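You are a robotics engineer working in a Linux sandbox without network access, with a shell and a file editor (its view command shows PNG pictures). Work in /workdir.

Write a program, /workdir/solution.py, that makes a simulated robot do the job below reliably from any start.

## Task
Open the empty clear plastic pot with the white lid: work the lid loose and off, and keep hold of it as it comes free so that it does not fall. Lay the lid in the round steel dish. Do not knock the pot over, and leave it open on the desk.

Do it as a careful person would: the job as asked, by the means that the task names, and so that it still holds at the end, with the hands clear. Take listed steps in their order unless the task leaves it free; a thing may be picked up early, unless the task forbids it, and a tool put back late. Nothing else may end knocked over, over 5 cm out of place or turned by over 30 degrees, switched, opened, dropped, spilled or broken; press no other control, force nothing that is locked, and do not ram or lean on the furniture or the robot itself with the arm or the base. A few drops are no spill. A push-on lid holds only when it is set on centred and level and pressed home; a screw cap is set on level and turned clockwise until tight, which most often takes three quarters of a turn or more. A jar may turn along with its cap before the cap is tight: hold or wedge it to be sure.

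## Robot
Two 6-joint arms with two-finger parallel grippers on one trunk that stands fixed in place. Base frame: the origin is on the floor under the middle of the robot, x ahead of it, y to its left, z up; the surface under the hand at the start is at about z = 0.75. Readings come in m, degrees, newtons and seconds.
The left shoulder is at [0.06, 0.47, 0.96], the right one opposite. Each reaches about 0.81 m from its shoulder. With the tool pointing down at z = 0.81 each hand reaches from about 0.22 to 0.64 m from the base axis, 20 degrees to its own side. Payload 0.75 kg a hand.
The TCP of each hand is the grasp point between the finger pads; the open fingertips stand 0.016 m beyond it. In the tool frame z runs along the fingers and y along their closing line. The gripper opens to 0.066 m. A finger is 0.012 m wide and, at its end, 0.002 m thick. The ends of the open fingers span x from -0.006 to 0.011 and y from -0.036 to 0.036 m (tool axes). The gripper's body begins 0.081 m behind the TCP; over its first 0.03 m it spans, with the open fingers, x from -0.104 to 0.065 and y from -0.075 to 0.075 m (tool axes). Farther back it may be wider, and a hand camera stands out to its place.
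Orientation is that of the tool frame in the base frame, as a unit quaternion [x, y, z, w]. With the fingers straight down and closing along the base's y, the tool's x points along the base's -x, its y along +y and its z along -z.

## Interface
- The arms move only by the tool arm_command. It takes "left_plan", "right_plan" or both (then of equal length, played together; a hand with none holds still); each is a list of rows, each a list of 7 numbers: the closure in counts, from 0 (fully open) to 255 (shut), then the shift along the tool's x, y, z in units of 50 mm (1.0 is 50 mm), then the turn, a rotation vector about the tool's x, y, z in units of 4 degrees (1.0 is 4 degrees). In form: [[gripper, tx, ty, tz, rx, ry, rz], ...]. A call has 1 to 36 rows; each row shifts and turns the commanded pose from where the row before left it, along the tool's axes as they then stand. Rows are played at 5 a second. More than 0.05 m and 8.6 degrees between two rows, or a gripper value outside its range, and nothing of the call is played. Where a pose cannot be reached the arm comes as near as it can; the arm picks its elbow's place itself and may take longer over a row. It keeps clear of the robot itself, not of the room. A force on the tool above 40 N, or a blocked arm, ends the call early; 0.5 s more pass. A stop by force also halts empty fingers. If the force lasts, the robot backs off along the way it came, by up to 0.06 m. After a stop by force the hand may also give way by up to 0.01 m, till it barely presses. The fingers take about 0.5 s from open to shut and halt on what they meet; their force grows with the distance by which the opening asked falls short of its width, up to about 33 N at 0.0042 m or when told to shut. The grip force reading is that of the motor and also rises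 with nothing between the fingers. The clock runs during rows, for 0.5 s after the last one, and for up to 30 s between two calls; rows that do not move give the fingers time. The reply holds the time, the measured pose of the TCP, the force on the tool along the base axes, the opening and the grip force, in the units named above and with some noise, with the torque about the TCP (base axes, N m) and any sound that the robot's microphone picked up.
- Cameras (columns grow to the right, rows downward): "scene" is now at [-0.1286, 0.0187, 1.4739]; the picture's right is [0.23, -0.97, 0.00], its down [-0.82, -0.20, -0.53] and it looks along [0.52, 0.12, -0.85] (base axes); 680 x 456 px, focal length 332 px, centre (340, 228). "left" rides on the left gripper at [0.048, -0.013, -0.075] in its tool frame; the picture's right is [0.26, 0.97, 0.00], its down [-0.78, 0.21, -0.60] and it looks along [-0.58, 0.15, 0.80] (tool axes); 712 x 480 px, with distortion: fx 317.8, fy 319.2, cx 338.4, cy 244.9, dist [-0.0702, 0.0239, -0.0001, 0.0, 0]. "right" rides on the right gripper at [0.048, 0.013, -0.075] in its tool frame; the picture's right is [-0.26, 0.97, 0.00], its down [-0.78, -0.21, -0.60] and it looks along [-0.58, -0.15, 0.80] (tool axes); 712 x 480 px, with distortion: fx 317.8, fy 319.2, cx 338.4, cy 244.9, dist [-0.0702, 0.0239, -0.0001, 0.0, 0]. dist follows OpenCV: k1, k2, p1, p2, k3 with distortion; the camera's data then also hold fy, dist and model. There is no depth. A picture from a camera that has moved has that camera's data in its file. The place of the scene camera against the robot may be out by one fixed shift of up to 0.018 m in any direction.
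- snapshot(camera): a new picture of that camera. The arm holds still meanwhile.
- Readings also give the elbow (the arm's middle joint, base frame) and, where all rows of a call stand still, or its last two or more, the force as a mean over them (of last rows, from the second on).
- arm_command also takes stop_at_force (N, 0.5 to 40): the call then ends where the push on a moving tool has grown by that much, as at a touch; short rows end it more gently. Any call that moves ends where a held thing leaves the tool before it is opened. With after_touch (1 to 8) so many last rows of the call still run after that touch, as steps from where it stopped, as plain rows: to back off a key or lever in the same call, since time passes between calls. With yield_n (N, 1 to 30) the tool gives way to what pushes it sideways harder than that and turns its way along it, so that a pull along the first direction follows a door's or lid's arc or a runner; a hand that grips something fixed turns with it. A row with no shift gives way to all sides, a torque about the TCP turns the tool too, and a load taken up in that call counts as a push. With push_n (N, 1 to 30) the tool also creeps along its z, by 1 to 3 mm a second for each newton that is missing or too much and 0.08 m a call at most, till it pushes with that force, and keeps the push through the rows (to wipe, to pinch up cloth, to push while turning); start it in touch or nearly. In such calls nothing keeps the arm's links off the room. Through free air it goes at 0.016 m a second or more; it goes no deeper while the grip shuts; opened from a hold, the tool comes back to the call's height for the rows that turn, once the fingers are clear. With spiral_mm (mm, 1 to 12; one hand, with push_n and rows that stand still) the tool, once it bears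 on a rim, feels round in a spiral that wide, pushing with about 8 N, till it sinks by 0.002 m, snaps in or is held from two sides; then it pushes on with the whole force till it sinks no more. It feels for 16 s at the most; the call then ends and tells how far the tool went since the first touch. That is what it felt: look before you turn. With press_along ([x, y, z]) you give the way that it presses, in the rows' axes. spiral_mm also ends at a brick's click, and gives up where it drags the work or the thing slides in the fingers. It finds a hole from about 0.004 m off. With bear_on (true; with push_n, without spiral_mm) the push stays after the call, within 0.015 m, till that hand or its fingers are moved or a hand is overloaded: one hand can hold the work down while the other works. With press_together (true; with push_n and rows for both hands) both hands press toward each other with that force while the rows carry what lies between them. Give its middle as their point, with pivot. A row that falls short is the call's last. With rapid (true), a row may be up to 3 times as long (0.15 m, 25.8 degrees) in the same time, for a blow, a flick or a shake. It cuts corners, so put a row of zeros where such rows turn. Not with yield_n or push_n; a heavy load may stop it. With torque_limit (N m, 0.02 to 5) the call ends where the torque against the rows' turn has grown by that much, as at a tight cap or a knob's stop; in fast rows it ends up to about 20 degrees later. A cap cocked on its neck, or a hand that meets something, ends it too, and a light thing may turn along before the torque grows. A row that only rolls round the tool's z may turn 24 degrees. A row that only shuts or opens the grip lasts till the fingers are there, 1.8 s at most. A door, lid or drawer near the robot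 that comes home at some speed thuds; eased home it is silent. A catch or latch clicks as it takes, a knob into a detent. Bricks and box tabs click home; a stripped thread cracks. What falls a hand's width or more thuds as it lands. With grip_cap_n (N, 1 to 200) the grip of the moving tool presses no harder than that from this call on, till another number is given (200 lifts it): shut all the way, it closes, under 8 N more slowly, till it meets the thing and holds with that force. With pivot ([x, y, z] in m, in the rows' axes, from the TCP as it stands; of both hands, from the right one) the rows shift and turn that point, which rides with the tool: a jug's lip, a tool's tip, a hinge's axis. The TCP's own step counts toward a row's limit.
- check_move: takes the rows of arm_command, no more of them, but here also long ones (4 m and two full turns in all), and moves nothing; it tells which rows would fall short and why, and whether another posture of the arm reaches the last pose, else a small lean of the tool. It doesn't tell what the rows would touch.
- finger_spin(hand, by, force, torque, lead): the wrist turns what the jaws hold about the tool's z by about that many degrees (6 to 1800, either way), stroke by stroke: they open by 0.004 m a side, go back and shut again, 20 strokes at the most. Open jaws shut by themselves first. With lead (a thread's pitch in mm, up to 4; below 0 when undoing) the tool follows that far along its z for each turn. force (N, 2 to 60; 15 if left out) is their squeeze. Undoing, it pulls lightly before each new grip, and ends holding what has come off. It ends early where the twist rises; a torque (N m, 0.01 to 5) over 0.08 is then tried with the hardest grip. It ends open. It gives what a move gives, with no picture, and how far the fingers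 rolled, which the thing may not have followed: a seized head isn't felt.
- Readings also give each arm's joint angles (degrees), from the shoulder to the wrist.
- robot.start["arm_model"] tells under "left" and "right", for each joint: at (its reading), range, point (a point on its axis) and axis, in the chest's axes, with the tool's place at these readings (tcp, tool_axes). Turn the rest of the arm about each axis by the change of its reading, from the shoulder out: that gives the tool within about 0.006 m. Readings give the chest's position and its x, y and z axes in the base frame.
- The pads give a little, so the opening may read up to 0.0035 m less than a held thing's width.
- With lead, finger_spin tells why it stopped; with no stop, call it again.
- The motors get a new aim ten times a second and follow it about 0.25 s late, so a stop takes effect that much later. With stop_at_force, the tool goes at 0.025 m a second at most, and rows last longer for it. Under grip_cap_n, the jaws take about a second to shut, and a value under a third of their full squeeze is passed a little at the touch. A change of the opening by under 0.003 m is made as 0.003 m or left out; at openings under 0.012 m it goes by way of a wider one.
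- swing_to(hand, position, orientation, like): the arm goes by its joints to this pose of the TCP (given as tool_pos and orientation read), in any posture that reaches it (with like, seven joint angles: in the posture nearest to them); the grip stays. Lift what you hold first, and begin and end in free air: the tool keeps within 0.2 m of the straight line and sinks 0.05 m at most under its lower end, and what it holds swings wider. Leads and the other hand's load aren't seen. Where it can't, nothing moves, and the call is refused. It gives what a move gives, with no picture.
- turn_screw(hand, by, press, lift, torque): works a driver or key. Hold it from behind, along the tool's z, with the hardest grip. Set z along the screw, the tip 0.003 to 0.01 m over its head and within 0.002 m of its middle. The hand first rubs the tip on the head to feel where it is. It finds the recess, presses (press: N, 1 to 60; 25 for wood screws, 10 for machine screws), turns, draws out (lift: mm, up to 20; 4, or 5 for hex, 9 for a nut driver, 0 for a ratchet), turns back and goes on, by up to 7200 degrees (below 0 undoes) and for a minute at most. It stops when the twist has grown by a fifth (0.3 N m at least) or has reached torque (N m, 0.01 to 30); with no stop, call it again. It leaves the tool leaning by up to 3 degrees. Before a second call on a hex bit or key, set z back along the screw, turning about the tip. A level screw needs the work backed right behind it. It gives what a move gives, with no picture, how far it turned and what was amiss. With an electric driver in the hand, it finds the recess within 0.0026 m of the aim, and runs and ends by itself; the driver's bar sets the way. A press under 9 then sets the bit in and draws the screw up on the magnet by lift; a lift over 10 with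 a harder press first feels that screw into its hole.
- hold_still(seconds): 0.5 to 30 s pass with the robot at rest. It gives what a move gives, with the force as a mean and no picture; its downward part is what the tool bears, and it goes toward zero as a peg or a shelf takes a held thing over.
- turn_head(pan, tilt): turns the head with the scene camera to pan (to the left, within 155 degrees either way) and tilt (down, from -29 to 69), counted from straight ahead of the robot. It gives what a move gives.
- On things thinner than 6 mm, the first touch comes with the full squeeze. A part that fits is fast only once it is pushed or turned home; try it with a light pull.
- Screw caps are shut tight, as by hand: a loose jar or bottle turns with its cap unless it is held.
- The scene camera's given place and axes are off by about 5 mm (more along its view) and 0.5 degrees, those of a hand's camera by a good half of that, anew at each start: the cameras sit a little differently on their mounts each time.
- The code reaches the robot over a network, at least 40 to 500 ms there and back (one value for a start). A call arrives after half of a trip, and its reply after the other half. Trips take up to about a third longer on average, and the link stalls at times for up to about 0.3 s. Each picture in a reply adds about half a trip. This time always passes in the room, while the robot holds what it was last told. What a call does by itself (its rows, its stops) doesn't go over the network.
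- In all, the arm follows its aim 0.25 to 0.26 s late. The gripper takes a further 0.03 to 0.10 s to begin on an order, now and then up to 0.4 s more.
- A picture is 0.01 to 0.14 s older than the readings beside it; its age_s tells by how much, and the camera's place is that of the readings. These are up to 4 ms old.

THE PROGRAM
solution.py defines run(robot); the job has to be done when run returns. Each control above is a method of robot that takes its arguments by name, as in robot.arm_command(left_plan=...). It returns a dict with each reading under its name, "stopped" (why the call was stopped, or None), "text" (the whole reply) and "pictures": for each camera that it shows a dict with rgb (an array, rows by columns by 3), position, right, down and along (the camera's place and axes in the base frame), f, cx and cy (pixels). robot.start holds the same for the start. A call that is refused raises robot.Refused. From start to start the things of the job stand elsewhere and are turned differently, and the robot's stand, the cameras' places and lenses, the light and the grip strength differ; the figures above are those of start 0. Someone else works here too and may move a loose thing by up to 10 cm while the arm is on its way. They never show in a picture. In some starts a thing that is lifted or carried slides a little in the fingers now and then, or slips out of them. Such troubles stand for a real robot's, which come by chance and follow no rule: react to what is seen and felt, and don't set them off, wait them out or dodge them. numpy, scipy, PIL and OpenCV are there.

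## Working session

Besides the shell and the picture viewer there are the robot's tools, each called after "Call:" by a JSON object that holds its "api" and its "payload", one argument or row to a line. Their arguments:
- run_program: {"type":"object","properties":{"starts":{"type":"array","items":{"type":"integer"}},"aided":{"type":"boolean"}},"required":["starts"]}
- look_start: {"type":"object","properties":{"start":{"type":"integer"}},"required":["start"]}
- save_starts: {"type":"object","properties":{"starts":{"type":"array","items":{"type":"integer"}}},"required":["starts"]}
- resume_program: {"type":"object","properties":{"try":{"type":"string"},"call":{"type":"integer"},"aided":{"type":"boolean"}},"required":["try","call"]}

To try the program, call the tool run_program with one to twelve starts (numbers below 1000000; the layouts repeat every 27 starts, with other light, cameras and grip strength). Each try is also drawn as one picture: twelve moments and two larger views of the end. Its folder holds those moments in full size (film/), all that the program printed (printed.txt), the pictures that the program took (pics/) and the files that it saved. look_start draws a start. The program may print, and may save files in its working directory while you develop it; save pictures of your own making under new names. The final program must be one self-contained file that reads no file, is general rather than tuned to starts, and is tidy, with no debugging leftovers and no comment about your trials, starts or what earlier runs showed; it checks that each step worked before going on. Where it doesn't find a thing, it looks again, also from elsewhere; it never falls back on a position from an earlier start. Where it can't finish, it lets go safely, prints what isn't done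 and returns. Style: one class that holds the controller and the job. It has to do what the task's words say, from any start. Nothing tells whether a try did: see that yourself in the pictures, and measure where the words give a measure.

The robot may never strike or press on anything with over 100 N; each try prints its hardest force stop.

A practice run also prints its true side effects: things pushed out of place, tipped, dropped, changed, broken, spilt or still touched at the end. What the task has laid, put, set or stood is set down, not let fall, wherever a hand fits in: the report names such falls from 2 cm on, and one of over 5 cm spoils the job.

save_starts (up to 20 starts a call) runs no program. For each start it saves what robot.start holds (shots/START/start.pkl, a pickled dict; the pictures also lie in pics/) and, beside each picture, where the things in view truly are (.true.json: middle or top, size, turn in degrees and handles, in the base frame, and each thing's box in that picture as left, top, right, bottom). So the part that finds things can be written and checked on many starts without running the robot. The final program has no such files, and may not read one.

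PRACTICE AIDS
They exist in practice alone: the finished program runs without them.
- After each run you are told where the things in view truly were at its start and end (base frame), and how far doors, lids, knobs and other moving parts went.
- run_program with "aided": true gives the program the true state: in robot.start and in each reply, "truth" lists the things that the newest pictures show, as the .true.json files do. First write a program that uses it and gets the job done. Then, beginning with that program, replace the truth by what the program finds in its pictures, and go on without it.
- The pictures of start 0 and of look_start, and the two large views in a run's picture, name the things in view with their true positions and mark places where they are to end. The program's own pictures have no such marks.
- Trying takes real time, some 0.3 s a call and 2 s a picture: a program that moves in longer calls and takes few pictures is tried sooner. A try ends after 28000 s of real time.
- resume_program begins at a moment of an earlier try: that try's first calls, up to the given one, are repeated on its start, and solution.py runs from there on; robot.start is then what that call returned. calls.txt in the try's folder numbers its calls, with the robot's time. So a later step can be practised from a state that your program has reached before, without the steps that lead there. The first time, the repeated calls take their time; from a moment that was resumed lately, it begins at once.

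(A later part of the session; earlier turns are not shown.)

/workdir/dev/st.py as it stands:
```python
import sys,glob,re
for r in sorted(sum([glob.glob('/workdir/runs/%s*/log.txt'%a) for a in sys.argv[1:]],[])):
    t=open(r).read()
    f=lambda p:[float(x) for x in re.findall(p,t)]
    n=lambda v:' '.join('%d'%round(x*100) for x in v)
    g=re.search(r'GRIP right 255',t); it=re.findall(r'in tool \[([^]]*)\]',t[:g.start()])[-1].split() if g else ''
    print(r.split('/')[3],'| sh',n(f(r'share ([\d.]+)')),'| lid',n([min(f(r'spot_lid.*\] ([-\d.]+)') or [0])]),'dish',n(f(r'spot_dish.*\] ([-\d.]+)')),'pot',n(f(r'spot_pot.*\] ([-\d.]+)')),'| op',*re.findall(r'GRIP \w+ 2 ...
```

Call:
{"api": "run_program", "payload": {
  "starts": [718635,418150,595806,423454,803321,259983,155775,744905,992608,637156,867073,67197]
}}

```text
start 718635: the program ran to its end; ended at 89 s after 57 calls; force stops 0; side effects: none; picture: runs/022_start718635/film.png
truly, at the start (base frame, m): cotton bud pot middle [0.405, 0.09, 0.791], turned -69.0 degrees; dish top [0.364, -0.09, 0.764], turned 107.0 degrees; steel parts dish middle [0.364, -0.09, 0.771], turned 107.0 degrees; bud pot lid middle [0.405, 0.09, 0.831], turned -69.0 degrees; screwdriver bit middle [0.607, -0.077, 0.759], turned to 0.0 degrees (shut 0.0, open 360.0); tighten key middle [0.615, -0.024, 0.77], slid to -0.0 (shut 0.0, open 0.002); unscrew key middle [0.619, -0.003, 0.77], slid to -0.0 (shut 0.0, open 0.002); electric screwdriver middle [0.621, 0.009, 0.759], turned -99.0 degrees; red solid state drive middle [0.65, -0.165, 0.753], turned 104.0 degrees; dust brush middle [0.592, 0.186, 0.755], turned -79.0 degrees
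truly, at the end (base frame, m): cotton bud pot middle [0.415, 0.084, 0.791], turned -67.0 degrees; dish top [0.364, -0.09, 0.764], turned 107.0 degrees; returned memory module middle [0.635, 0.355, 0.752], turned -76.0 degrees; bud pot lid middle [0.363, -0.097, 0.768], turned -52.0 degrees; dust brush middle [0.592, 0.186, 0.755], turned -79.0 degrees; steel parts dish middle [0.364, -0.09, 0.771], turned 107.0 degrees; spare memory module middle [0.655, 0.29, 0.752], turned -109.0 degrees; upper memory module middle [0.435, -0.619, 0.846], turned -95.0 degrees; power supply middle [0.553, -0.504, 0.775], turned -137.0 degrees; lower memory module middle [0.434, -0.629, 0.843], turned -95.0 degrees; paste spreader middle [0.675, 0.17, 0.754], turned -106.0 degrees; control key middle [0.685, -0.316, 0.77], slid to -0.0 (shut 0.0, open 0.003); menu key middle [0.687, -0.34, 0.77], slid to -0.0 (shut 0.0, open 0.003); red solid state drive middle [0.65, -0.165, 0.753], turned 104.0 degrees; alt key middle [0.688, -0.364, 0.77], slid to -0.0 (shut 0.0, open 0.003); mainboard middle [0.466, -0.65, 0.801], turned -95.0 degrees
truly, parts that move: screwdriver bit turns from 0 (shut) to 360 (open) degrees: 0 at the start, 0 to 0 on the way, 0 at the end; tighten key slides from 0 (shut) to 2 (open) mm: -0 at the start, -0 to -0 on the way, -0 at the end; unscrew key slides from 0 (shut) to 2 (open) mm: -0 at the start, -0 to -0 on the way, -0 at the end; control key slides from 0 (shut) to 3 (open) mm: -0 at the start, -0 to -0 on the way, -0 at the end; menu key slides from 0 (shut) to 3 (open) mm: -0 at the start, -0 to -0 on the way, -0 at the end; alt key slides from 0 (shut) to 3 (open) mm: -0 at the start, -0 to -0 on the way, -0 at the end; long flex cable turns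 from -60 (shut) to 60 (open) degrees: 0.1 at the start, 0.1 to 0.1 on the way, 0.1 at the end; shift key slides from 0 (shut) to 3 (open) mm: -0 at the start, -0 to -0 on the way, -0 at the end
Done: the lid lies in the dish and the pot stands open.

start 418150: the program ran to its end; ended at 101 s after 60 calls; force stops 0; side effects: none; picture: runs/022_start418150/film.png
truly, at the start (base frame, m): cotton bud pot middle [0.424, 0.022, 0.791], turned 53.0 degrees; dish top [0.477, -0.154, 0.764], turned -145.0 degrees; bud pot lid middle [0.424, 0.022, 0.831], turned 53.0 degrees; steel parts dish middle [0.477, -0.154, 0.771], turned -145.0 degrees; dust brush middle [0.592, 0.186, 0.755], turned -79.0 degrees; unscrew key middle [0.619, -0.003, 0.77], slid to -0.0 (shut 0.0, open 0.002); tighten key middle [0.615, -0.024, 0.77], slid to -0.0 (shut 0.0, open 0.002); electric screwdriver middle [0.621, 0.009, 0.759], turned -99.0 degrees; screwdriver bit middle [0.607, -0.077, 0.759], turned to 0.0 degrees (shut 0.0, open 360.0); paste spreader middle [0.675, 0.17, 0.754], turned -106.0 degrees; red solid state drive middle [0.65, -0.165, 0.753], turned 104.0 degrees; spare memory module middle [0.655, 0.29, 0.752], turned -109.0 degrees
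truly, at the end (base frame, m): cotton bud pot middle [0.429, 0.018, 0.791], turned 53.0 degrees; dish top [0.477, -0.154, 0.764], turned -145.0 degrees; bud pot lid middle [0.474, -0.155, 0.768], turned 54.0 degrees; returned memory module middle [0.635, 0.355, 0.752], turned -76.0 degrees; steel parts dish middle [0.477, -0.154, 0.771], turned -145.0 degrees; dust brush middle [0.592, 0.186, 0.755], turned -79.0 degrees; spare memory module middle [0.655, 0.29, 0.752], turned -109.0 degrees; upper memory module middle [0.435, -0.619, 0.846], turned -95.0 degrees; power supply middle [0.553, -0.504, 0.775], turned -137.0 degrees; lower memory module middle [0.434, -0.629, 0.843], turned -95.0 degrees; paste spreader middle [0.675, 0.17, 0.754], turned -106.0 degrees; control key middle [0.685, -0.316, 0.77], slid to -0.0 (shut 0.0, open 0.003); menu key middle [0.687, -0.34, 0.77], slid to -0.0 (shut 0.0, open 0.003); red solid state drive middle [0.65, -0.165, 0.753], turned 104.0 degrees; alt key middle [0.688, -0.364, 0.77], slid to -0.0 (shut 0.0, open 0.003); mainboard middle [0.466, -0.65, 0.801], turned -95.0 degrees
truly, parts that move: unscrew key slides from 0 (shut) to 2 (open) mm: -0 at the start, -0 to -0 on the way, -0 at the end; tighten key slides from 0 (shut) to 2 (open) mm: -0 at the start, -0 to -0 on the way, -0 at the end; screwdriver bit turns from 0 (shut) to 360 (open) degrees: 0 at the start, 0 to 0 on the way, 0 at the end; short flex cable turns from -60 (shut) to 60 (open) degrees: -0 at the start, -0 to -0 on the way, -0 at the end; aerial lead turns from -60 (shut) to 60 (open) degrees: -0.1 at the start, -0.1 to -0.1 on the way, -0.1 at the end; upper front memory clip turns from 0 (shut) to 10 (open) degrees: 0 at the start, 0 to 0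 on the way, 0 at the end; lower front memory clip turns from 0 (shut) to 10 (open) degrees: 0 at the start, 0 to 0 on the way, 0 at the end; upper rear memory clip turns from 0 (shut) to 10 (open) degrees: 0 at the start, 0 to 0 on the way, 0 at the end
Done: the lid lies in the dish and the pot stands open.

start 595806: the program ran to its end; ended at 128 s after 66 calls; force stops 0; side effects: none; picture: runs/022_start595806/film.png
truly, at the start (base frame, m): cotton bud pot middle [0.344, 0.205, 0.791], turned -58.0 degrees; dish top [0.403, -0.141, 0.764], turned -171.0 degrees; bud pot lid middle [0.344, 0.205, 0.831], turned -58.0 degrees; steel parts dish middle [0.403, -0.141, 0.771], turned -171.0 degrees; dust brush middle [0.592, 0.236, 0.755], turned -79.0 degrees; screwdriver bit middle [0.607, -0.027, 0.759], turned to 0.0 degrees (shut 0.0, open 360.0); tighten key middle [0.615, 0.026, 0.77], slid to -0.0 (shut 0.0, open 0.002); returned memory module middle [0.635, 0.405, 0.752], turned -76.0 degrees; spare memory module middle [0.655, 0.34, 0.752], turned -109.0 degrees; unscrew key middle [0.619, 0.047, 0.77], slid to -0.0 (shut 0.0, open 0.002); red solid state drive middle [0.65, -0.115, 0.753], turned 104.0 degrees; electric screwdriver middle [0.621, 0.059, 0.759], turned -99.0 degrees; paste spreader middle [0.675, 0.22, 0.754], turned -106.0 degrees
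truly, at the end (base frame, m): cotton bud pot middle [0.351, 0.203, 0.791], turned -59.0 degrees; dish top [0.403, -0.141, 0.764], turned -171.0 degrees; dust brush middle [0.592, 0.236, 0.755], turned -79.0 degrees; bud pot lid middle [0.401, -0.135, 0.768], turned -77.0 degrees; steel parts dish middle [0.403, -0.141, 0.771], turned -171.0 degrees; returned memory module middle [0.635, 0.405, 0.752], turned -76.0 degrees; spare memory module middle [0.655, 0.34, 0.752], turned -109.0 degrees; upper memory module middle [0.435, -0.569, 0.846], turned -95.0 degrees; lower memory module middle [0.434, -0.579, 0.843], turned -95.0 degrees; paste spreader middle [0.675, 0.22, 0.754], turned -106.0 degrees; power supply middle [0.553, -0.454, 0.775], turned -137.0 degrees; mainboard middle [0.466, -0.6, 0.801], turned -95.0 degrees; electric screwdriver middle [0.621, 0.059, 0.759], turned -99.0 degrees; unscrew key middle [0.619, 0.047, 0.77], slid to -0.0 (shut 0.0, open 0.002); tighten key middle [0.615, 0.026, 0.77], slid to -0.0 (shut 0.0, open 0.002); menu key middle [0.687, -0.29, 0.77], slid to -0.0 (shut 0.0, open 0.003)
truly, parts that move: screwdriver bit turns from 0 (shut) to 360 (open) degrees: 0 at the start, 0 to 0 on the way, 0 at the end; tighten key slides from 0 (shut) to 2 (open) mm: -0 at the start, -0 to -0 on the way, -0 at the end; unscrew key slides from 0 (shut) to 2 (open) mm: -0 at the start, -0 to -0 on the way, -0 at the end; short flex cable turns from -60 (shut) to 60 (open) degrees: -0 at the start, -0 to -0 on the way, -0 at the end; aerial lead turns from -60 (shut) to 60 (open) degrees: -0.1 at the start, -0.1 to -0.1 on the way, -0.1 at the end; upper rear memory clip turns from 0 (shut) to 10 (open) degrees: 0 at the start, 0 to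 0 on the way, 0 at the end; wide flex cable turns from -60 (shut) to 60 (open) degrees: 0 at the start, 0 to 0 on the way, 0 at the end; menu key slides from 0 (shut) to 3 (open) mm: -0 at the start, -0 to -0 on the way, -0 at the end
Done: the lid lies in the dish and the pot stands open.

start 423454: the program ran to its end; ended at 96 s after 57 calls; force stops 0; side effects: none; picture: runs/022_start423454/film.png
truly, at the start (base frame, m): cotton bud pot middle [0.363, 0.134, 0.791], turned -149.0 degrees; dish top [0.422, 0.0, 0.764], turned 90.0 degrees; steel parts dish middle [0.422, 0.0, 0.771], turned 90.0 degrees; bud pot lid middle [0.363, 0.134, 0.831], turned -149.0 degrees; screwdriver bit middle [0.607, 0.023, 0.759], turned to 0.0 degrees (shut 0.0, open 360.0); red solid state drive middle [0.65, -0.065, 0.753], turned 104.0 degrees; tighten key middle [0.615, 0.076, 0.77], slid to -0.0 (shut 0.0, open 0.002); unscrew key middle [0.619, 0.097, 0.77], slid to -0.0 (shut 0.0, open 0.002); electric screwdriver middle [0.621, 0.109, 0.759], turned -99.0 degrees; short flex cable middle [0.421, -0.478, 0.84], turned to -0.0 degrees (shut -60.0, open 60.0); aerial lead middle [0.406, -0.48, 0.83], turned to -0.1 degrees (shut -60.0, open 60.0); control key middle [0.685, -0.216, 0.77], slid to -0.0 (shut 0.0, open 0.003); menu key middle [0.687, -0.24, 0.77], slid to -0.0 (shut 0.0, open 0.003); power supply middle [0.553, -0.404, 0.775], turned -137.0 degrees; shift key middle [0.705, -0.224, 0.771], slid to -0.0 (shut 0.0, open 0.003); alt key middle [0.688, -0.264, 0.77], slid to -0.0 (shut 0.0, open 0.003)
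truly, at the end (base frame, m): cotton bud pot middle [0.369, 0.13, 0.791], turned -149.0 degrees; dish top [0.422, 0.0, 0.764], turned 90.0 degrees; dust brush middle [0.592, 0.286, 0.755], turned -79.0 degrees; upper memory module middle [0.435, -0.519, 0.846], turned -95.0 degrees; lower memory module middle [0.434, -0.529, 0.843], turned -95.0 degrees; spare memory module middle [0.655, 0.39, 0.752], turned -109.0 degrees; returned memory module middle [0.635, 0.455, 0.752], turned -76.0 degrees; power supply middle [0.553, -0.404, 0.775], turned -137.0 degrees; paste spreader middle [0.675, 0.27, 0.754], turned -106.0 degrees; mainboard middle [0.466, -0.55, 0.801], turned -95.0 degrees; electric screwdriver middle [0.621, 0.109, 0.759], turned -99.0 degrees; bud pot lid middle [0.424, -0.005, 0.768], turned -140.0 degrees; steel parts dish middle [0.422, 0.0, 0.771], turned 90.0 degrees; test key middle [0.773, 0.22, 0.786], slid to -0.0 (shut 0.0, open 0.002); alt key middle [0.688, -0.264, 0.77], slid to -0.0 (shut 0.0, open 0.003); menu key middle [0.687, -0.24, 0.77], slid to -0.0 (shut 0.0, open 0.003)
truly, parts that move: screwdriver bit turns from 0 (shut) to 360 (open) degrees: 0 at the start, 0 to 0 on the way, 0 at the end; tighten key slides from 0 (shut) to 2 (open) mm: -0 at the start, -0 to -0 on the way, -0 at the end; unscrew key slides from 0 (shut) to 2 (open) mm: -0 at the start, -0 to -0 on the way, -0 at the end; short flex cable turns from -60 (shut) to 60 (open) degrees: -0 at the start, -0 to -0 on the way, -0 at the end; aerial lead turns from -60 (shut) to 60 (open) degrees: -0.1 at the start, -0.1 to -0.1 on the way, -0.1 at the end; control key slides from 0 (shut) to 3 (open) mm: -0 at the start, -0 to -0 on the way, -0 at the end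; menu key slides from 0 (shut) to 3 (open) mm: -0 at the start, -0 to -0 on the way, -0 at the end; shift key slides from 0 (shut) to 3 (open) mm: -0 at the start, -0 to -0 on the way, -0 at the end
Done: the lid lies in the dish and the pot stands open.

start 803321: the program ran to its end; ended at 121 s after 65 calls; force stops 0; side effects: none; picture: runs/022_start803321/film.png
truly, at the start (base frame, m): cotton bud pot middle [0.475, 0.188, 0.791], turned -175.0 degrees; dish top [0.477, -0.096, 0.764], turned 93.0 degrees; steel parts dish middle [0.477, -0.096, 0.771], turned 93.0 degrees; bud pot lid middle [0.475, 0.188, 0.831], turned -175.0 degrees; screwdriver bit middle [0.657, 0.023, 0.759], turned to 0.0 degrees (shut 0.0, open 360.0); red solid state drive middle [0.7, -0.065, 0.753], turned 104.0 degrees; electric screwdriver middle [0.671, 0.109, 0.759], turned -99.0 degrees
truly, at the end (base frame, m): cotton bud pot middle [0.479, 0.187, 0.791], turned -175.0 degrees; dish top [0.477, -0.096, 0.764], turned 93.0 degrees; upper memory module middle [0.485, -0.519, 0.846], turned -95.0 degrees; lower memory module middle [0.484, -0.529, 0.843], turned -95.0 degrees; dust brush middle [0.642, 0.286, 0.755], turned -79.0 degrees; bud pot lid middle [0.477, -0.102, 0.768], turned 155.0 degrees; steel parts dish middle [0.477, -0.096, 0.771], turned 93.0 degrees; wide flex cable middle [0.444, -0.608, 0.843], turned to 0.0 degrees (shut -60.0, open 60.0); mainboard middle [0.516, -0.55, 0.801], turned -95.0 degrees; returned memory module middle [0.685, 0.455, 0.752], turned -76.0 degrees; spare memory module middle [0.705, 0.39, 0.752], turned -109.0 degrees; power supply middle [0.603, -0.404, 0.775], turned -137.0 degrees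; paste spreader middle [0.725, 0.27, 0.754], turned -106.0 degrees; electric screwdriver middle [0.671, 0.109, 0.759], turned -99.0 degrees; unscrew key middle [0.669, 0.097, 0.77], slid to -0.0 (shut 0.0, open 0.002); tighten key middle [0.665, 0.076, 0.77], slid to -0.0 (shut 0.0, open 0.002)
truly, parts that move: screwdriver bit turns from 0 (shut) to 360 (open) degrees: 0 at the start, 0 to 0 on the way, 0 at the end; wide flex cable turns from -60 (shut) to 60 (open) degrees: 0 at the start, 0 to 0 on the way, 0 at the end; test key slides from 0 (shut) to 2 (open) mm: -0 at the start, -0 to -0 on the way, -0 at the end; unscrew key slides from 0 (shut) to 2 (open) mm: -0 at the start, -0 to -0 on the way, -0 at the end; tighten key slides from 0 (shut) to 2 (open) mm: -0 at the start, -0 to -0 on the way, -0 at the end; short flex cable turns from -60 (shut) to 60 (open) degrees: -0 at the start, -0 to -0 on the way, -0 at the end; long flex cable turns from -60 (shut) to 60 (open) degrees: 0.1 at the start, 0.1 to 0.1 on the way, 0.1 at the end; control key slides from 0 (shut) to 3 (open) mm: -0 at the start, -0 to -0 on the way, -0 at the end
Done: the lid lies in the dish and the pot stands open.

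start 259983: the program ran to its end; ended at 100 s after 67 calls; force stops 0; side effects: none; picture: runs/022_start259983/film.png
truly, at the start (base frame, m): cotton bud pot middle [0.434, 0.16, 0.791], turned -126.0 degrees; dish top [0.396, -0.06, 0.764], turned 78.0 degrees; bud pot lid middle [0.434, 0.16, 0.831], turned -126.0 degrees; steel parts dish middle [0.396, -0.06, 0.771], turned 78.0 degrees; dust brush middle [0.592, 0.286, 0.755], turned -79.0 degrees; unscrew key middle [0.619, 0.097, 0.77], slid to -0.0 (shut 0.0, open 0.002); electric screwdriver middle [0.621, 0.109, 0.759], turned -99.0 degrees; red solid state drive middle [0.65, -0.065, 0.753], turned 104.0 degrees; short flex cable middle [0.421, -0.478, 0.84], turned to -0.0 degrees (shut -60.0, open 60.0); aerial lead middle [0.406, -0.48, 0.83], turned to -0.1 degrees (shut -60.0, open 60.0); paste spreader middle [0.675, 0.27, 0.754], turned -106.0 degrees; spare memory module middle [0.655, 0.39, 0.752], turned -109.0 degrees
truly, at the end (base frame, m): cotton bud pot middle [0.436, 0.159, 0.791], turned -126.0 degrees; dish top [0.396, -0.06, 0.764], turned 78.0 degrees; dust brush middle [0.592, 0.286, 0.755], turned -79.0 degrees; upper memory module middle [0.435, -0.519, 0.846], turned -95.0 degrees; lower memory module middle [0.434, -0.529, 0.843], turned -95.0 degrees; spare memory module middle [0.655, 0.39, 0.752], turned -109.0 degrees; returned memory module middle [0.635, 0.455, 0.752], turned -76.0 degrees; power supply middle [0.553, -0.404, 0.775], turned -137.0 degrees; paste spreader middle [0.675, 0.27, 0.754], turned -106.0 degrees; mainboard middle [0.466, -0.55, 0.801], turned -95.0 degrees; bud pot lid middle [0.391, -0.059, 0.768], turned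 -144.0 degrees; wide flex cable middle [0.394, -0.608, 0.843], turned to 0.0 degrees (shut -60.0, open 60.0); steel parts dish middle [0.396, -0.06, 0.771], turned 78.0 degrees; electric screwdriver middle [0.621, 0.109, 0.759], turned -99.0 degrees; unscrew key middle [0.619, 0.097, 0.77], slid to -0.0 (shut 0.0, open 0.002); tighten key middle [0.615, 0.076, 0.77], slid to -0.0 (shut 0.0, open 0.002)
truly, parts that move: unscrew key slides from 0 (shut) to 2 (open) mm: -0 at the start, -0 to -0 on the way, -0 at the end; short flex cable turns from -60 (shut) to 60 (open) degrees: -0 at the start, -0 to -0 on the way, -0 at the end; aerial lead turns from -60 (shut) to 60 (open) degrees: -0.1 at the start, -0.1 to -0.1 on the way, -0.1 at the end; upper front memory clip turns from 0 (shut) to 10 (open) degrees: 0 at the start, 0 to 0 on the way, 0 at the end; lower front memory clip turns from 0 (shut) to 10 (open) degrees: 0 at the start, 0 to 0 on the way, 0 at the end; upper rear memory clip turns from 0 (shut) to 10 (open) degrees: 0 at the start, 0 to 0 on the way, 0 at the end; brass cooler screw turns from 0 (shut) to 1080 (open) degrees: 0 at the start, 0 to 0 on the way, 0 at the end; copper cooler screw turns from 0 (shut) to 1080 (open) degrees: 0 at the start, 0 to 0 on the way, 0 at the end
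Done: the lid lies in the dish and the pot stands open.

start 155775: the program ran to its end; ended at 107 s after 66 calls; force stops 0; side effects: none; picture: runs/022_start155775/film.png
truly, at the start (base frame, m): cotton bud pot middle [0.361, 0.132, 0.791], turned 110.0 degrees; dish top [0.371, -0.093, 0.764], turned 104.0 degrees; steel parts dish middle [0.371, -0.093, 0.771], turned 104.0 degrees; bud pot lid middle [0.361, 0.132, 0.831], turned 110.0 degrees; dust brush middle [0.542, 0.286, 0.755], turned -79.0 degrees; screwdriver bit middle [0.557, 0.023, 0.759], turned to 0.0 degrees (shut 0.0, open 360.0); red solid state drive middle [0.6, -0.065, 0.753], turned 104.0 degrees; tighten key middle [0.565, 0.076, 0.77], slid to -0.0 (shut 0.0, open 0.002); unscrew key middle [0.569, 0.097, 0.77], slid to -0.0 (shut 0.0, open 0.002); spare memory module middle [0.605, 0.39, 0.752], turned -109.0 degrees; paste spreader middle [0.625, 0.27, 0.754], turned -106.0 degrees; returned memory module middle [0.585, 0.455, 0.752], turned -76.0 degrees; electric screwdriver middle [0.571, 0.109, 0.759], turned -99.0 degrees; control key middle [0.635, -0.216, 0.77], slid to -0.0 (shut 0.0, open 0.003); menu key middle [0.637, -0.24, 0.77], slid to -0.0 (shut 0.0, open 0.003); shift key middle [0.655, -0.224, 0.771], slid to -0.0 (shut 0.0, open 0.003)
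truly, at the end (base frame, m): cotton bud pot middle [0.362, 0.13, 0.791], turned 110.0 degrees; dish top [0.371, -0.093, 0.764], turned 104.0 degrees; short flex cable middle [0.371, -0.478, 0.84], turned to -0.0 degrees (shut -60.0, open 60.0); dust brush middle [0.542, 0.286, 0.755], turned -79.0 degrees; upper memory module middle [0.385, -0.519, 0.846], turned -95.0 degrees; lower memory module middle [0.384, -0.529, 0.843], turned -95.0 degrees; spare memory module middle [0.605, 0.39, 0.752], turned -109.0 degrees; returned memory module middle [0.585, 0.455, 0.752], turned -76.0 degrees; power supply middle [0.503, -0.404, 0.775], turned -137.0 degrees; paste spreader middle [0.625, 0.27, 0.754], turned -106.0 degrees; bud pot lid middle [0.37, -0.091, 0.768], turned 107.0 degrees; mainboard middle [0.416, -0.55, 0.801], turned -95.0 degrees; steel parts dish middle [0.371, -0.093, 0.771], turned 104.0 degrees; long flex cable middle [0.318, -0.582, 0.833], turned to 0.1 degrees (shut -60.0, open 60.0); electric screwdriver middle [0.571, 0.109, 0.759], turned -99.0 degrees; wide flex cable middle [0.344, -0.608, 0.843], turned to 0.0 degrees (shut -60.0, open 60.0)
truly, parts that move: screwdriver bit turns from 0 (shut) to 360 (open) degrees: 0 at the start, 0 to 0 on the way, 0 at the end; tighten key slides from 0 (shut) to 2 (open) mm: -0 at the start, -0 to -0 on the way, -0 at the end; unscrew key slides from 0 (shut) to 2 (open) mm: -0 at the start, -0 to -0 on the way, -0 at the end; control key slides from 0 (shut) to 3 (open) mm: -0 at the start, -0 to -0 on the way, -0 at the end; menu key slides from 0 (shut) to 3 (open) mm: -0 at the start, -0 to -0 on the way, -0 at the end; shift key slides from 0 (shut) to 3 (open) mm: -0 at the start, -0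 to -0 on the way, -0 at the end; short flex cable turns from -60 (shut) to 60 (open) degrees: -0 at the start, -0 to -0 on the way, -0 at the end; aerial lead turns from -60 (shut) to 60 (open) degrees: -0.1 at the start, -0.1 to -0.1 on the way, -0.1 at the end
Done: the lid lies in the dish and the pot stands open.

start 744905: the program ran to its end; ended at 117 s after 66 calls; force stops 0; side effects: none; picture: runs/022_start744905/film.png
truly, at the start (base frame, m): cotton bud pot middle [0.497, 0.164, 0.791], turned 48.0 degrees; dish top [0.482, -0.018, 0.764], turned -88.0 degrees; steel parts dish middle [0.482, -0.018, 0.771], turned -88.0 degrees; bud pot lid middle [0.497, 0.164, 0.831], turned 48.0 degrees; screwdriver bit middle [0.607, 0.023, 0.759], turned to 0.0 degrees (shut 0.0, open 360.0); tighten key middle [0.615, 0.076, 0.77], slid to -0.0 (shut 0.0, open 0.002); unscrew key middle [0.619, 0.097, 0.77], slid to -0.0 (shut 0.0, open 0.002); red solid state drive middle [0.65, -0.065, 0.753], turned 104.0 degrees; electric screwdriver middle [0.621, 0.109, 0.759], turned -99.0 degrees; dust brush middle [0.592, 0.286, 0.755], turned -79.0 degrees
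truly, at the end (base frame, m): cotton bud pot middle [0.497, 0.16, 0.791], turned 47.0 degrees; dish top [0.482, -0.018, 0.764], turned -88.0 degrees; short flex cable middle [0.421, -0.478, 0.84], turned to -0.0 degrees (shut -60.0, open 60.0); dust brush middle [0.592, 0.286, 0.755], turned -79.0 degrees; upper memory module middle [0.435, -0.519, 0.846], turned -95.0 degrees; lower memory module middle [0.434, -0.529, 0.843], turned -95.0 degrees; spare memory module middle [0.655, 0.39, 0.752], turned -109.0 degrees; returned memory module middle [0.635, 0.455, 0.752], turned -76.0 degrees; power supply middle [0.553, -0.404, 0.775], turned -137.0 degrees; paste spreader middle [0.675, 0.27, 0.754], turned -106.0 degrees; mainboard middle [0.466, -0.55, 0.801], turned -95.0 degrees; electric screwdriver middle [0.621, 0.109, 0.759], turned -99.0 degrees; unscrew key middle [0.619, 0.097, 0.77], slid to -0.0 (shut 0.0, open 0.002); tighten key middle [0.615, 0.076, 0.77], slid to -0.0 (shut 0.0, open 0.002); bud pot lid middle [0.486, -0.027, 0.768], turned 15.0 degrees; steel parts dish middle [0.482, -0.018, 0.771], turned -88.0 degrees
truly, parts that move: screwdriver bit turns from 0 (shut) to 360 (open) degrees: 0 at the start, 0 to 0 on the way, 0 at the end; tighten key slides from 0 (shut) to 2 (open) mm: -0 at the start, -0 to -0 on the way, -0 at the end; unscrew key slides from 0 (shut) to 2 (open) mm: -0 at the start, -0 to -0 on the way, -0 at the end; short flex cable turns from -60 (shut) to 60 (open) degrees: -0 at the start, -0 to -0 on the way, -0 at the end; aerial lead turns from -60 (shut) to 60 (open) degrees: -0.1 at the start, -0.1 to -0.1 on the way, -0.1 at the end; long flex cable turns from -60 (shut) to 60 (open) degrees: 0.1 at the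 start, 0.1 to 0.1 on the way, 0.1 at the end; alt key slides from 0 (shut) to 3 (open) mm: -0 at the start, -0 to -0 on the way, -0 at the end; menu key slides from 0 (shut) to 3 (open) mm: -0 at the start, -0 to -0 on the way, -0 at the end
Done: the lid lies in the dish and the pot stands open.

start 992608: the program ran to its end; ended at 100 s after 65 calls; force stops 0; side effects: none; picture: runs/022_start992608/film.png
truly, at the start (base frame, m): cotton bud pot middle [0.43, 0.062, 0.791], turned 168.0 degrees; dish top [0.354, -0.086, 0.764], turned 21.0 degrees; bud pot lid middle [0.43, 0.062, 0.831], turned 168.0 degrees; dust brush middle [0.542, 0.186, 0.755], turned -79.0 degrees; steel parts dish middle [0.354, -0.086, 0.771], turned 21.0 degrees; spare memory module middle [0.605, 0.29, 0.752], turned -109.0 degrees; paste spreader middle [0.625, 0.17, 0.754], turned -106.0 degrees; electric screwdriver middle [0.571, 0.009, 0.759], turned -99.0 degrees; unscrew key middle [0.569, -0.003, 0.77], slid to -0.0 (shut 0.0, open 0.002); returned memory module middle [0.585, 0.355, 0.752], turned -76.0 degrees; tighten key middle [0.565, -0.024, 0.77], slid to -0.0 (shut 0.0, open 0.002); screwdriver bit middle [0.557, -0.077, 0.759], turned to 0.0 degrees (shut 0.0, open 360.0); test key middle [0.723, 0.12, 0.786], slid to -0.0 (shut 0.0, open 0.002); memory tester middle [0.75, 0.15, 0.77], turned -90.0 degrees
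truly, at the end (base frame, m): cotton bud pot middle [0.43, 0.059, 0.791], turned 168.0 degrees; dish top [0.354, -0.086, 0.764], turned 21.0 degrees; returned memory module middle [0.585, 0.355, 0.752], turned -76.0 degrees; spare memory module middle [0.605, 0.29, 0.752], turned -109.0 degrees; dust brush middle [0.542, 0.186, 0.755], turned -79.0 degrees; paste spreader middle [0.625, 0.17, 0.754], turned -106.0 degrees; bud pot lid middle [0.353, -0.083, 0.768], turned -178.0 degrees; steel parts dish middle [0.354, -0.086, 0.771], turned 21.0 degrees; power supply middle [0.503, -0.504, 0.775], turned -137.0 degrees; upper memory module middle [0.385, -0.619, 0.846], turned -95.0 degrees; lower memory module middle [0.384, -0.629, 0.843], turned -95.0 degrees; control key middle [0.635, -0.316, 0.77], slid to -0.0 (shut 0.0, open 0.003); menu key middle [0.637, -0.34, 0.77], slid to -0.0 (shut 0.0, open 0.003); paste pot lid middle [0.76, 0.32, 0.773], turned -90.0 degrees; alt key middle [0.638, -0.364, 0.77], slid to -0.0 (shut 0.0, open 0.003); red solid state drive middle [0.6, -0.165, 0.753], turned 104.0 degrees
truly, parts that move: unscrew key slides from 0 (shut) to 2 (open) mm: -0 at the start, -0 to -0 on the way, -0 at the end; tighten key slides from 0 (shut) to 2 (open) mm: -0 at the start, -0 to -0 on the way, -0 at the end; screwdriver bit turns from 0 (shut) to 360 (open) degrees: 0 at the start, 0 to 0 on the way, 0 at the end; test key slides from 0 (shut) to 2 (open) mm: -0 at the start, -0 to -0 on the way, -0 at the end; short flex cable turns from -60 (shut) to 60 (open) degrees: -0 at the start, -0 to -0 on the way, -0 at the end; aerial lead turns from -60 (shut) to 60 (open) degrees: -0.1 at the start, -0.1 to -0.1 on the way, -0.1 at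 the end; upper rear memory clip turns from 0 (shut) to 10 (open) degrees: 0 at the start, 0 to 0 on the way, 0 at the end; control key slides from 0 (shut) to 3 (open) mm: -0 at the start, -0 to -0 on the way, -0 at the end
Done: the lid lies in the dish and the pot stands open.

start 637156: the program ran to its end; ended at 86 s after 57 calls; force stops 0; side effects: none; picture: runs/022_start637156/film.png
truly, at the start (base frame, m): cotton bud pot middle [0.451, 0.032, 0.791], turned 80.0 degrees; dish top [0.407, -0.172, 0.764], turned 91.0 degrees; bud pot lid middle [0.451, 0.032, 0.831], turned 80.0 degrees; steel parts dish middle [0.407, -0.172, 0.771], turned 91.0 degrees; dust brush middle [0.592, 0.186, 0.755], turned -79.0 degrees; unscrew key middle [0.619, -0.003, 0.77], slid to -0.0 (shut 0.0, open 0.002); electric screwdriver middle [0.621, 0.009, 0.759], turned -99.0 degrees; tighten key middle [0.615, -0.024, 0.77], slid to -0.0 (shut 0.0, open 0.002); screwdriver bit middle [0.607, -0.077, 0.759], turned to 0.0 degrees (shut 0.0, open 360.0); paste spreader middle [0.675, 0.17, 0.754], turned -106.0 degrees; spare memory module middle [0.655, 0.29, 0.752], turned -109.0 degrees
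truly, at the end (base frame, m): cotton bud pot middle [0.455, 0.028, 0.791], turned 80.0 degrees; dish top [0.407, -0.172, 0.764], turned 91.0 degrees; bud pot lid middle [0.403, -0.174, 0.768], turned 82.0 degrees; steel parts dish middle [0.407, -0.172, 0.771], turned 91.0 degrees; returned memory module middle [0.635, 0.355, 0.752], turned -76.0 degrees; dust brush middle [0.592, 0.186, 0.755], turned -79.0 degrees; spare memory module middle [0.655, 0.29, 0.752], turned -109.0 degrees; upper memory module middle [0.435, -0.619, 0.846], turned -95.0 degrees; power supply middle [0.553, -0.504, 0.775], turned -137.0 degrees; lower memory module middle [0.434, -0.629, 0.843], turned -95.0 degrees; paste spreader middle [0.675, 0.17, 0.754], turned -106.0 degrees; control key middle [0.685, -0.316, 0.77], slid to -0.0 (shut 0.0, open 0.003); menu key middle [0.687, -0.34, 0.77], slid to -0.0 (shut 0.0, open 0.003); red solid state drive middle [0.65, -0.165, 0.753], turned 104.0 degrees; alt key middle [0.688, -0.364, 0.77], slid to -0.0 (shut 0.0, open 0.003); mainboard middle [0.466, -0.65, 0.801], turned -95.0 degrees
truly, parts that move: unscrew key slides from 0 (shut) to 2 (open) mm: -0 at the start, -0 to -0 on the way, -0 at the end; tighten key slides from 0 (shut) to 2 (open) mm: -0 at the start, -0 to -0 on the way, -0 at the end; screwdriver bit turns from 0 (shut) to 360 (open) degrees: 0 at the start, 0 to 0 on the way, 0 at the end; short flex cable turns from -60 (shut) to 60 (open) degrees: -0 at the start, -0 to -0 on the way, -0 at the end; aerial lead turns from -60 (shut) to 60 (open) degrees: -0.1 at the start, -0.1 to -0.1 on the way, -0.1 at the end; upper front memory clip turns from 0 (shut) to 10 (open) degrees: 0 at the start, 0 to 0 on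 the way, 0 at the end; lower front memory clip turns from 0 (shut) to 10 (open) degrees: 0 at the start, 0 to 0 on the way, 0 at the end; brass cooler screw turns from 0 (shut) to 1080 (open) degrees: 0 at the start, 0 to 0 on the way, 0 at the end
Done: the lid lies in the dish and the pot stands open.

start 867073: the program ran to its end; ended at 104 s after 66 calls; force stops 0; side effects: none; picture: runs/022_start867073/film.png
truly, at the start (base frame, m): cotton bud pot middle [0.513, 0.147, 0.791], turned 6.0 degrees; dish top [0.464, -0.033, 0.764], turned -34.0 degrees; bud pot lid middle [0.513, 0.147, 0.831], turned 6.0 degrees; steel parts dish middle [0.464, -0.033, 0.771], turned -34.0 degrees
truly, at the end (base frame, m): cotton bud pot middle [0.516, 0.146, 0.791], turned 5.0 degrees; dish top [0.464, -0.033, 0.764], turned -34.0 degrees; short flex cable middle [0.471, -0.528, 0.84], turned to -0.0 degrees (shut -60.0, open 60.0); dust brush middle [0.642, 0.236, 0.755], turned -79.0 degrees; upper memory module middle [0.485, -0.569, 0.846], turned -95.0 degrees; returned memory module middle [0.685, 0.405, 0.752], turned -76.0 degrees; lower memory module middle [0.484, -0.579, 0.843], turned -95.0 degrees; spare memory module middle [0.705, 0.34, 0.752], turned -109.0 degrees; bud pot lid middle [0.458, -0.034, 0.768], turned -22.0 degrees; power supply middle [0.603, -0.454, 0.775], turned -137.0 degrees; steel parts dish middle [0.464, -0.033, 0.771], turned -34.0 degrees; paste spreader middle [0.725, 0.22, 0.754], turned -106.0 degrees; mainboard middle [0.516, -0.6, 0.801], turned -95.0 degrees; electric screwdriver middle [0.671, 0.059, 0.759], turned -99.0 degrees; unscrew key middle [0.669, 0.047, 0.77], slid to -0.0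 (shut 0.0, open 0.002)
truly, parts that move: aerial lead turns from -60 (shut) to 60 (open) degrees: -0.1 at the start, -0.1 to -0.1 on the way, -0.1 at the end; upper front memory clip turns from 0 (shut) to 10 (open) degrees: 0 at the start, 0 to 0 on the way, 0 at the end; lower front memory clip turns from 0 (shut) to 10 (open) degrees: 0 at the start, 0 to 0 on the way, 0 at the end; brass cooler screw turns from 0 (shut) to 1080 (open) degrees: 0 at the start, 0 to 0 on the way, 0 at the end; copper cooler screw turns from 0 (shut) to 1080 (open) degrees: 0 at the start, 0 to 0 on the way, 0 at the end; unscrew key slides from 0 (shut) to 2 (open) mm: -0 at the start, -0 to -0 on the way, -0 at the end; tighten key slides from 0 (shut) to 2 (open) mm: -0 at the start, -0 to -0 on the way, -0 at the end; screwdriver bit turns from 0 (shut) to 360 (open) degrees: 0 at the start, 0 to 0 on the way, 0 at the end
Done: the lid lies in the dish and the pot stands open.

start 67197: the program ran to its end; ended at 106 s after 65 calls; force stops 0; side effects: none; picture: runs/022_start67197/film.png
truly, at the start (base frame, m): cotton bud pot middle [0.409, 0.184, 0.791], turned -82.0 degrees; dish top [0.462, -0.087, 0.764], turned 59.0 degrees; bud pot lid middle [0.409, 0.184, 0.831], turned -82.0 degrees; steel parts dish middle [0.462, -0.087, 0.771], turned 59.0 degrees; screwdriver bit middle [0.607, -0.027, 0.759], turned to 0.0 degrees (shut 0.0, open 360.0); dust brush middle [0.592, 0.236, 0.755], turned -79.0 degrees; red solid state drive middle [0.65, -0.115, 0.753], turned 104.0 degrees; electric screwdriver middle [0.621, 0.059, 0.759], turned -99.0 degrees
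truly, at the end (base frame, m): cotton bud pot middle [0.412, 0.18, 0.791], turned -83.0 degrees; dish top [0.462, -0.087, 0.764], turned 59.0 degrees; dust brush middle [0.592, 0.236, 0.755], turned -79.0 degrees; returned memory module middle [0.635, 0.405, 0.752], turned -76.0 degrees; spare memory module middle [0.655, 0.34, 0.752], turned -109.0 degrees; upper memory module middle [0.435, -0.569, 0.846], turned -95.0 degrees; lower memory module middle [0.434, -0.579, 0.843], turned -95.0 degrees; bud pot lid middle [0.459, -0.087, 0.768], turned -104.0 degrees; steel parts dish middle [0.462, -0.087, 0.771], turned 59.0 degrees; power supply middle [0.553, -0.454, 0.775], turned -137.0 degrees; paste spreader middle [0.675, 0.22, 0.754], turned -106.0 degrees; long flex cable middle [0.368, -0.632, 0.833], turned to 0.1 degrees (shut -60.0, open 60.0); mainboard middle [0.466, -0.6, 0.801], turned -95.0 degrees; wide flex cable middle [0.394, -0.658, 0.843], turned to 0.0 degrees (shut -60.0, open 60.0); electric screwdriver middle [0.621, 0.059, 0.759], turned -99.0 degrees; unscrew key middle [0.619, 0.047, 0.77], slid to -0.0 (shut 0.0, open 0.002)
truly, parts that move: screwdriver bit turns from 0 (shut) to 360 (open) degrees: 0 at the start, 0 to 0 on the way, 0 at the end; short flex cable turns from -60 (shut) to 60 (open) degrees: -0 at the start, -0 to -0 on the way, -0 at the end; aerial lead turns from -60 (shut) to 60 (open) degrees: -0.1 at the start, -0.1 to -0.1 on the way, -0.1 at the end; upper front memory clip turns from 0 (shut) to 10 (open) degrees: 0 at the start, 0 to 0 on the way, 0 at the end; lower front memory clip turns from 0 (shut) to 10 (open) degrees: 0 at the start, 0 to 0 on the way, 0 at the end; brass cooler screw turns from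 0 (shut) to 1080 (open) degrees: 0 at the start, 0 to 0 on the way, 0 at the end; copper cooler screw turns from 0 (shut) to 1080 (open) degrees: 0 at the start, 0 to 0 on the way, 0 at the end; long flex cable turns from -60 (shut) to 60 (open) degrees: 0.1 at the start, 0.1 to 0.1 on the way, 0.1 at the end
Done: the lid lies in the dish and the pot stands open.
```

```bash
cd /workdir && python3 dev/st.py 022; cat dev/lg.sh; sh dev/lg.sh 022_start718635 1 200 | cut -c1-170 | head -120
```

```text
022_start155775 | sh 84 65 63 58 91 87 83 64 | lid 70 dish 74 75 51 74 pot 92 | op 538 603 seat 4.4 -1. 7. | tilt -1 snd 'pop'
022_start259983 | sh 80 68 66 59 92 85 79 63 | lid 69 dish 72 71 45 73 pot 93 | op 536 602 seat 3.3 1.9 8.6 | tilt -1 snd 'pop'
022_start418150 | sh 87 69 62 60 74 72 71 68 | lid 66 dish 66 64 53 63 pot 98 | op 521 605 seat 3.4 1.5 8.5 | tilt -1 snd 'pop'
022_start423454 | sh 81 68 67 76 90 84 84 68 | lid 66 dish 52 53 41 55 pot 90 | op 537 609 seat 4.1 -0.8 7.5 | tilt -1 snd 'pop'
022_start595806 | sh 80 66 62 59 86 82 82 63 | lid 70 dish 69 68 49 69 pot 88 | op 518 602 seat 3.1 2.6 8.1 | tilt -1 snd 'pop'
022_start637156 | sh 77 65 71 63 67 66 63 63 | lid 67 dish 67 67 45 65 pot 94 | op 537 605 seat 4.6 1.5 8.1 | tilt -1 snd 'pop'
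022_start67197 | sh 80 66 63 64 83 78 80 62 | lid 68 dish 68 69 50 68 pot 96 | op 541 605 seat 3.1 1.8 8.9 | tilt -1 snd 'pop'
022_start718635 | sh 88 69 64 61 77 80 73 65 | lid 67 dish 73 73 42 73 pot 95 | op 522 603 seat 3.8 0.5 7.6 | tilt -1 snd 'pop'
022_start744905 | sh 73 63 68 61 91 82 83 72 | lid 66 dish 61 60 42 62 pot 68 | op 541 601 seat 4. -2.3 6.7 | tilt -1 snd 'pop'
022_start803321 | sh 66 60 58 63 57 90 85 78 65 | lid 65 dish 62 61 46 62 pot 81 | op 547 598 seat 3.7 -2.4 7.1 | tilt -1 snd 'pop'
022_start867073 | sh 80 68 67 58 76 80 84 66 | lid 68 dish 50 50 35 55 pot 84 | op 534 6 seat 3.8 1.9 8.2 | tilt -1 snd 'pop'
022_start992608 | sh 77 66 67 63 90 87 75 68 | lid 65 dish 77 76 55 74 pot 94 | op 512 607 seat 1.7 1.3 9. | tilt -1 snd 'pop'
# lg.sh run from to
grep -v ' look ' /workdir/runs/$1/log.txt | sed 's/dish\[.*//; s/ op / /; s/ b-*[0-9]* F \[[^]]*\]//; s/  */ /g; s/move //; s/0\.\([0-9][0-9][0-9]\)/.\1/g; s/,//g' | sed -n "${2:-1},${3:-999}p" | cut -c1-170
#1 4.0 right [ .3584 -.3024 1.0372] miss [-1.6 -2.4 7.2] lag [-0.42 0.58 -0.13] .0661 .0661 
 spot_dish [ .361 -0.09 .792] 0.73
 spot_lid [.4037 .0928 .8305] 0.68
 plan -100.0 [.4037 .0928 .8305] -100.0 70.0 58.0
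#6 13.5 left [.4223 .2066 .9116] miss [-1.4 0.6 -3.9] lag [-0.17 -0.01 0.9 ] .0661 .0661 
 spot_lid [.4038 .0928 .8305] 0.68
 fit [.4362 .0922 .8365] up [0.6 1.4] share 0.88 in tool [ -7.2 34.1 133. ]
#9 16.4 left [.4474 .1633 .8826] miss [-1.4 0.9 -2.1] lag [-0.22 0.14 0.98] .0661 .0661 
 fit [.4338 .0923 .8348] up [1.5 1. ] share 0.69 in tool [14.7 -0.2 85.4]
#11 19.2 left [.4424 .1497 .7979] miss [-0.8 -1. 1.4] lag [-0.15 0.19 0.87] .0661 .0661 
 spot_lid [.4037 .0928 .8305] 0.68
 pot [.436 .0962 .8347] 0.87
 fit [.4361 .0823 .8404] up [2. 4.1] share 0.64 in tool [-65.8 5. 45. ]
#14 21.5 left [.4411 .122 .7978] miss [ 0.1 -0.7 0.7] lag [-0.09 0.17 0.65] .0661 .0661 
 spot_lid [.4038 .0928 .8305] 0.68
 pot [.4344 .0928 .8348] 0.81
 fit [.4329 .0876 .8404] up [1.9 4.7] share 0.61 in tool [-53.2 -2.9 15.1]
#17 24.6 left [.4336 .0921 .7971] miss [ 0.7 0.5 -0.7] lag [-0.18 0.31 0.52] .0661 .0661 
#18 26.4 GRIP left 255 [.4342 .0909 .7971] .0522 20.1 
 spot_lid [.4092 .0903 .8305] 0.67
 spot_dish [ 0.36 -0.09 .792] 0.73
 plan -100.0 [.4092 .0903 .8305] -100.0 70.0 58.0
#21 32.1 right [.3894 .0324 .9287] miss [1.3 0.1 4.8] lag [-0.11 -0.63 0.27] .0522 .0661 
 fit [.4112 .0876 .8315] up [0.2 0. ] share 0.77 in tool [ 1.6 -0.5 113.9]
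#23 34.6 right [.3996 .0519 .8736] miss [ 0.7 -1.2 -1.3] lag [-0.21 -0.63 0.52] .0522 .0661 
 fit [.412 .0876 .8314] up [ 0.4 -0.3] share 0.80 in tool [-9.9 0.5 55.8]
#25 37.1 right [.4026 .0634 .8399] miss [-0.3 0.9 0.2] lag [-0.15 -0.43 0.03] .0522 .0661 
 fit [.4125 .0877 .8314] up [ 0.3 -0.3] share 0.73 in tool [-17.8 -1.2 21.1]
#27 40.1 right [.4125 .0865 .8396] miss [ 0.5 0.4 -0.2] lag [-0.18 -0.34 -0.05] .0522 .0661 
 fit [.4123 .0875 .8311] up [ 0.2 -0.4] share 0.65 in tool [3.8 0.5 7.6]
#29 41.9 GRIP right 255 [.4126 .0868 .8396] .0603 18.7 
#30 43.3 right [.4121 .0861 .8397] miss [-0.5 -0.7 -5.9] lag [-0.29 2.64 -0.67] .0522 .0603 
#31 SOUND ['pop']
#31 45.1 right [.4148 .0864 .8509] miss [ 2.2 -0.3 -0.7] lag [ 0.24 2.1 -0.1 ] .0522 .0603 
#32 46.7 right [.4101 .0877 .8574] miss [-2.6 1. -0.2] lag [-0.07 2.05 -0.51] .0522 .0603 
#33 47.9 right [.4107 .0885 .8623] miss [ 0.6 0.8 -1.3] lag [-0.07 2.35 -0.45] .0522 .0603 
#34 52.1 right [ .3666 -.097 .8727] miss [3.5 0.5 9.1] lag [ 0.15 1.2 -0.36] .0522 .0603 
#35 53.4 right [ .3629 -.0982 .8671] miss [-0.2 -0.7 3.5] lag [ 0.02 -0.94 0. ] .0522 .0603 
#36 55.2 right [ .3609 -.0979 .8243] miss [-2.2 -0.4 -1.8] lag [-0.02 -0.82 -0.31] .0522 .0603 
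 spot_dish [ 0.36 -.089 .792] 0.42
#38 58.1 right [ .3623 -.0972 .7937] miss [-0.8 0.3 0.6] lag [ 0.23 -0.9 -0.43] .0522 .0603 
#39 59.5 right [ .3631 -.0975 .7898] miss [0. 0. 0.7] lag [ 0.14 -0.91 -0.38] .0522 .0603 
#40 60.9 right [ .364 -.0967 .7865] miss [0.9 0.8 1.4] lag [ 0.17 -0.94 -0.46] .0522 .0603 
#41 62.4 right [ .3645 -.0964 .7837] miss [1.4 1.1 2.6] lag [ 0.05 -1.08 -0.26] .0522 .0603 
#42 63.8 right [ .3647 -.0964 .7836] miss [1.6 1.1 6.5] lag [-0.11 -1.65 0.16] .0522 .0603 
#44 66.2 GRIP right 0 [.3655 -.0968 .784] .0661 0.1 
#45 69.4 right [ .366 -.0979 .9371] miss [ 0.5 -1.1 -2.9] lag [-0.08 1.4 0.25] .0522 .0661 
#46 72.2 right [ 0.36 -.3012 1.0349] miss [ 0. -1.2 4.9] lag [-0.44 0.85 -0.54] .0522 .0661 
#47 73.4 left [.4353 .0893 .797 ] miss [0. 0. 0.] lag [ 0.02 0.71 -0.14] .0522 .0661 
#48 74.8 left [.437 .0885 .7971] miss [ 1.7 -0.8 4.1] lag [ 0.02 -0.11 0.41] .0522 .0661 
#49 76.5 left [.4385 .087 .7966] miss [ 3.2 -2.3 7.6] lag [ 0.05 -0.26 0.22] .0522 .0661 
#51 78.9 GRIP left 0 [.4394 .0876 .7946] .0661 0.0 
#52 82.1 left [.4476 .1475 .8089] miss [-1.9 0.8 -5.7] lag [ 0.24 2.5 -0.16] .0661 .0661 
#53 84.9 left [.4465 .1494 .9397] miss [-1.1 1.9 -0.3] lag [0.06 2.27 0.94] .0661 .0661 
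#54 87.9 left [.4177 .3405 .9848] miss [-2.3 0.5 4.8] lag [0.01 1.26 0.09] .0661 .0661 
 spot_dish [ .361 -0.09 .792] 0.73
 spot_lid [ .3636 -.0973 .768 ] 0.70
 spot_pot [.4172 .0883 .8305] 0.95
```

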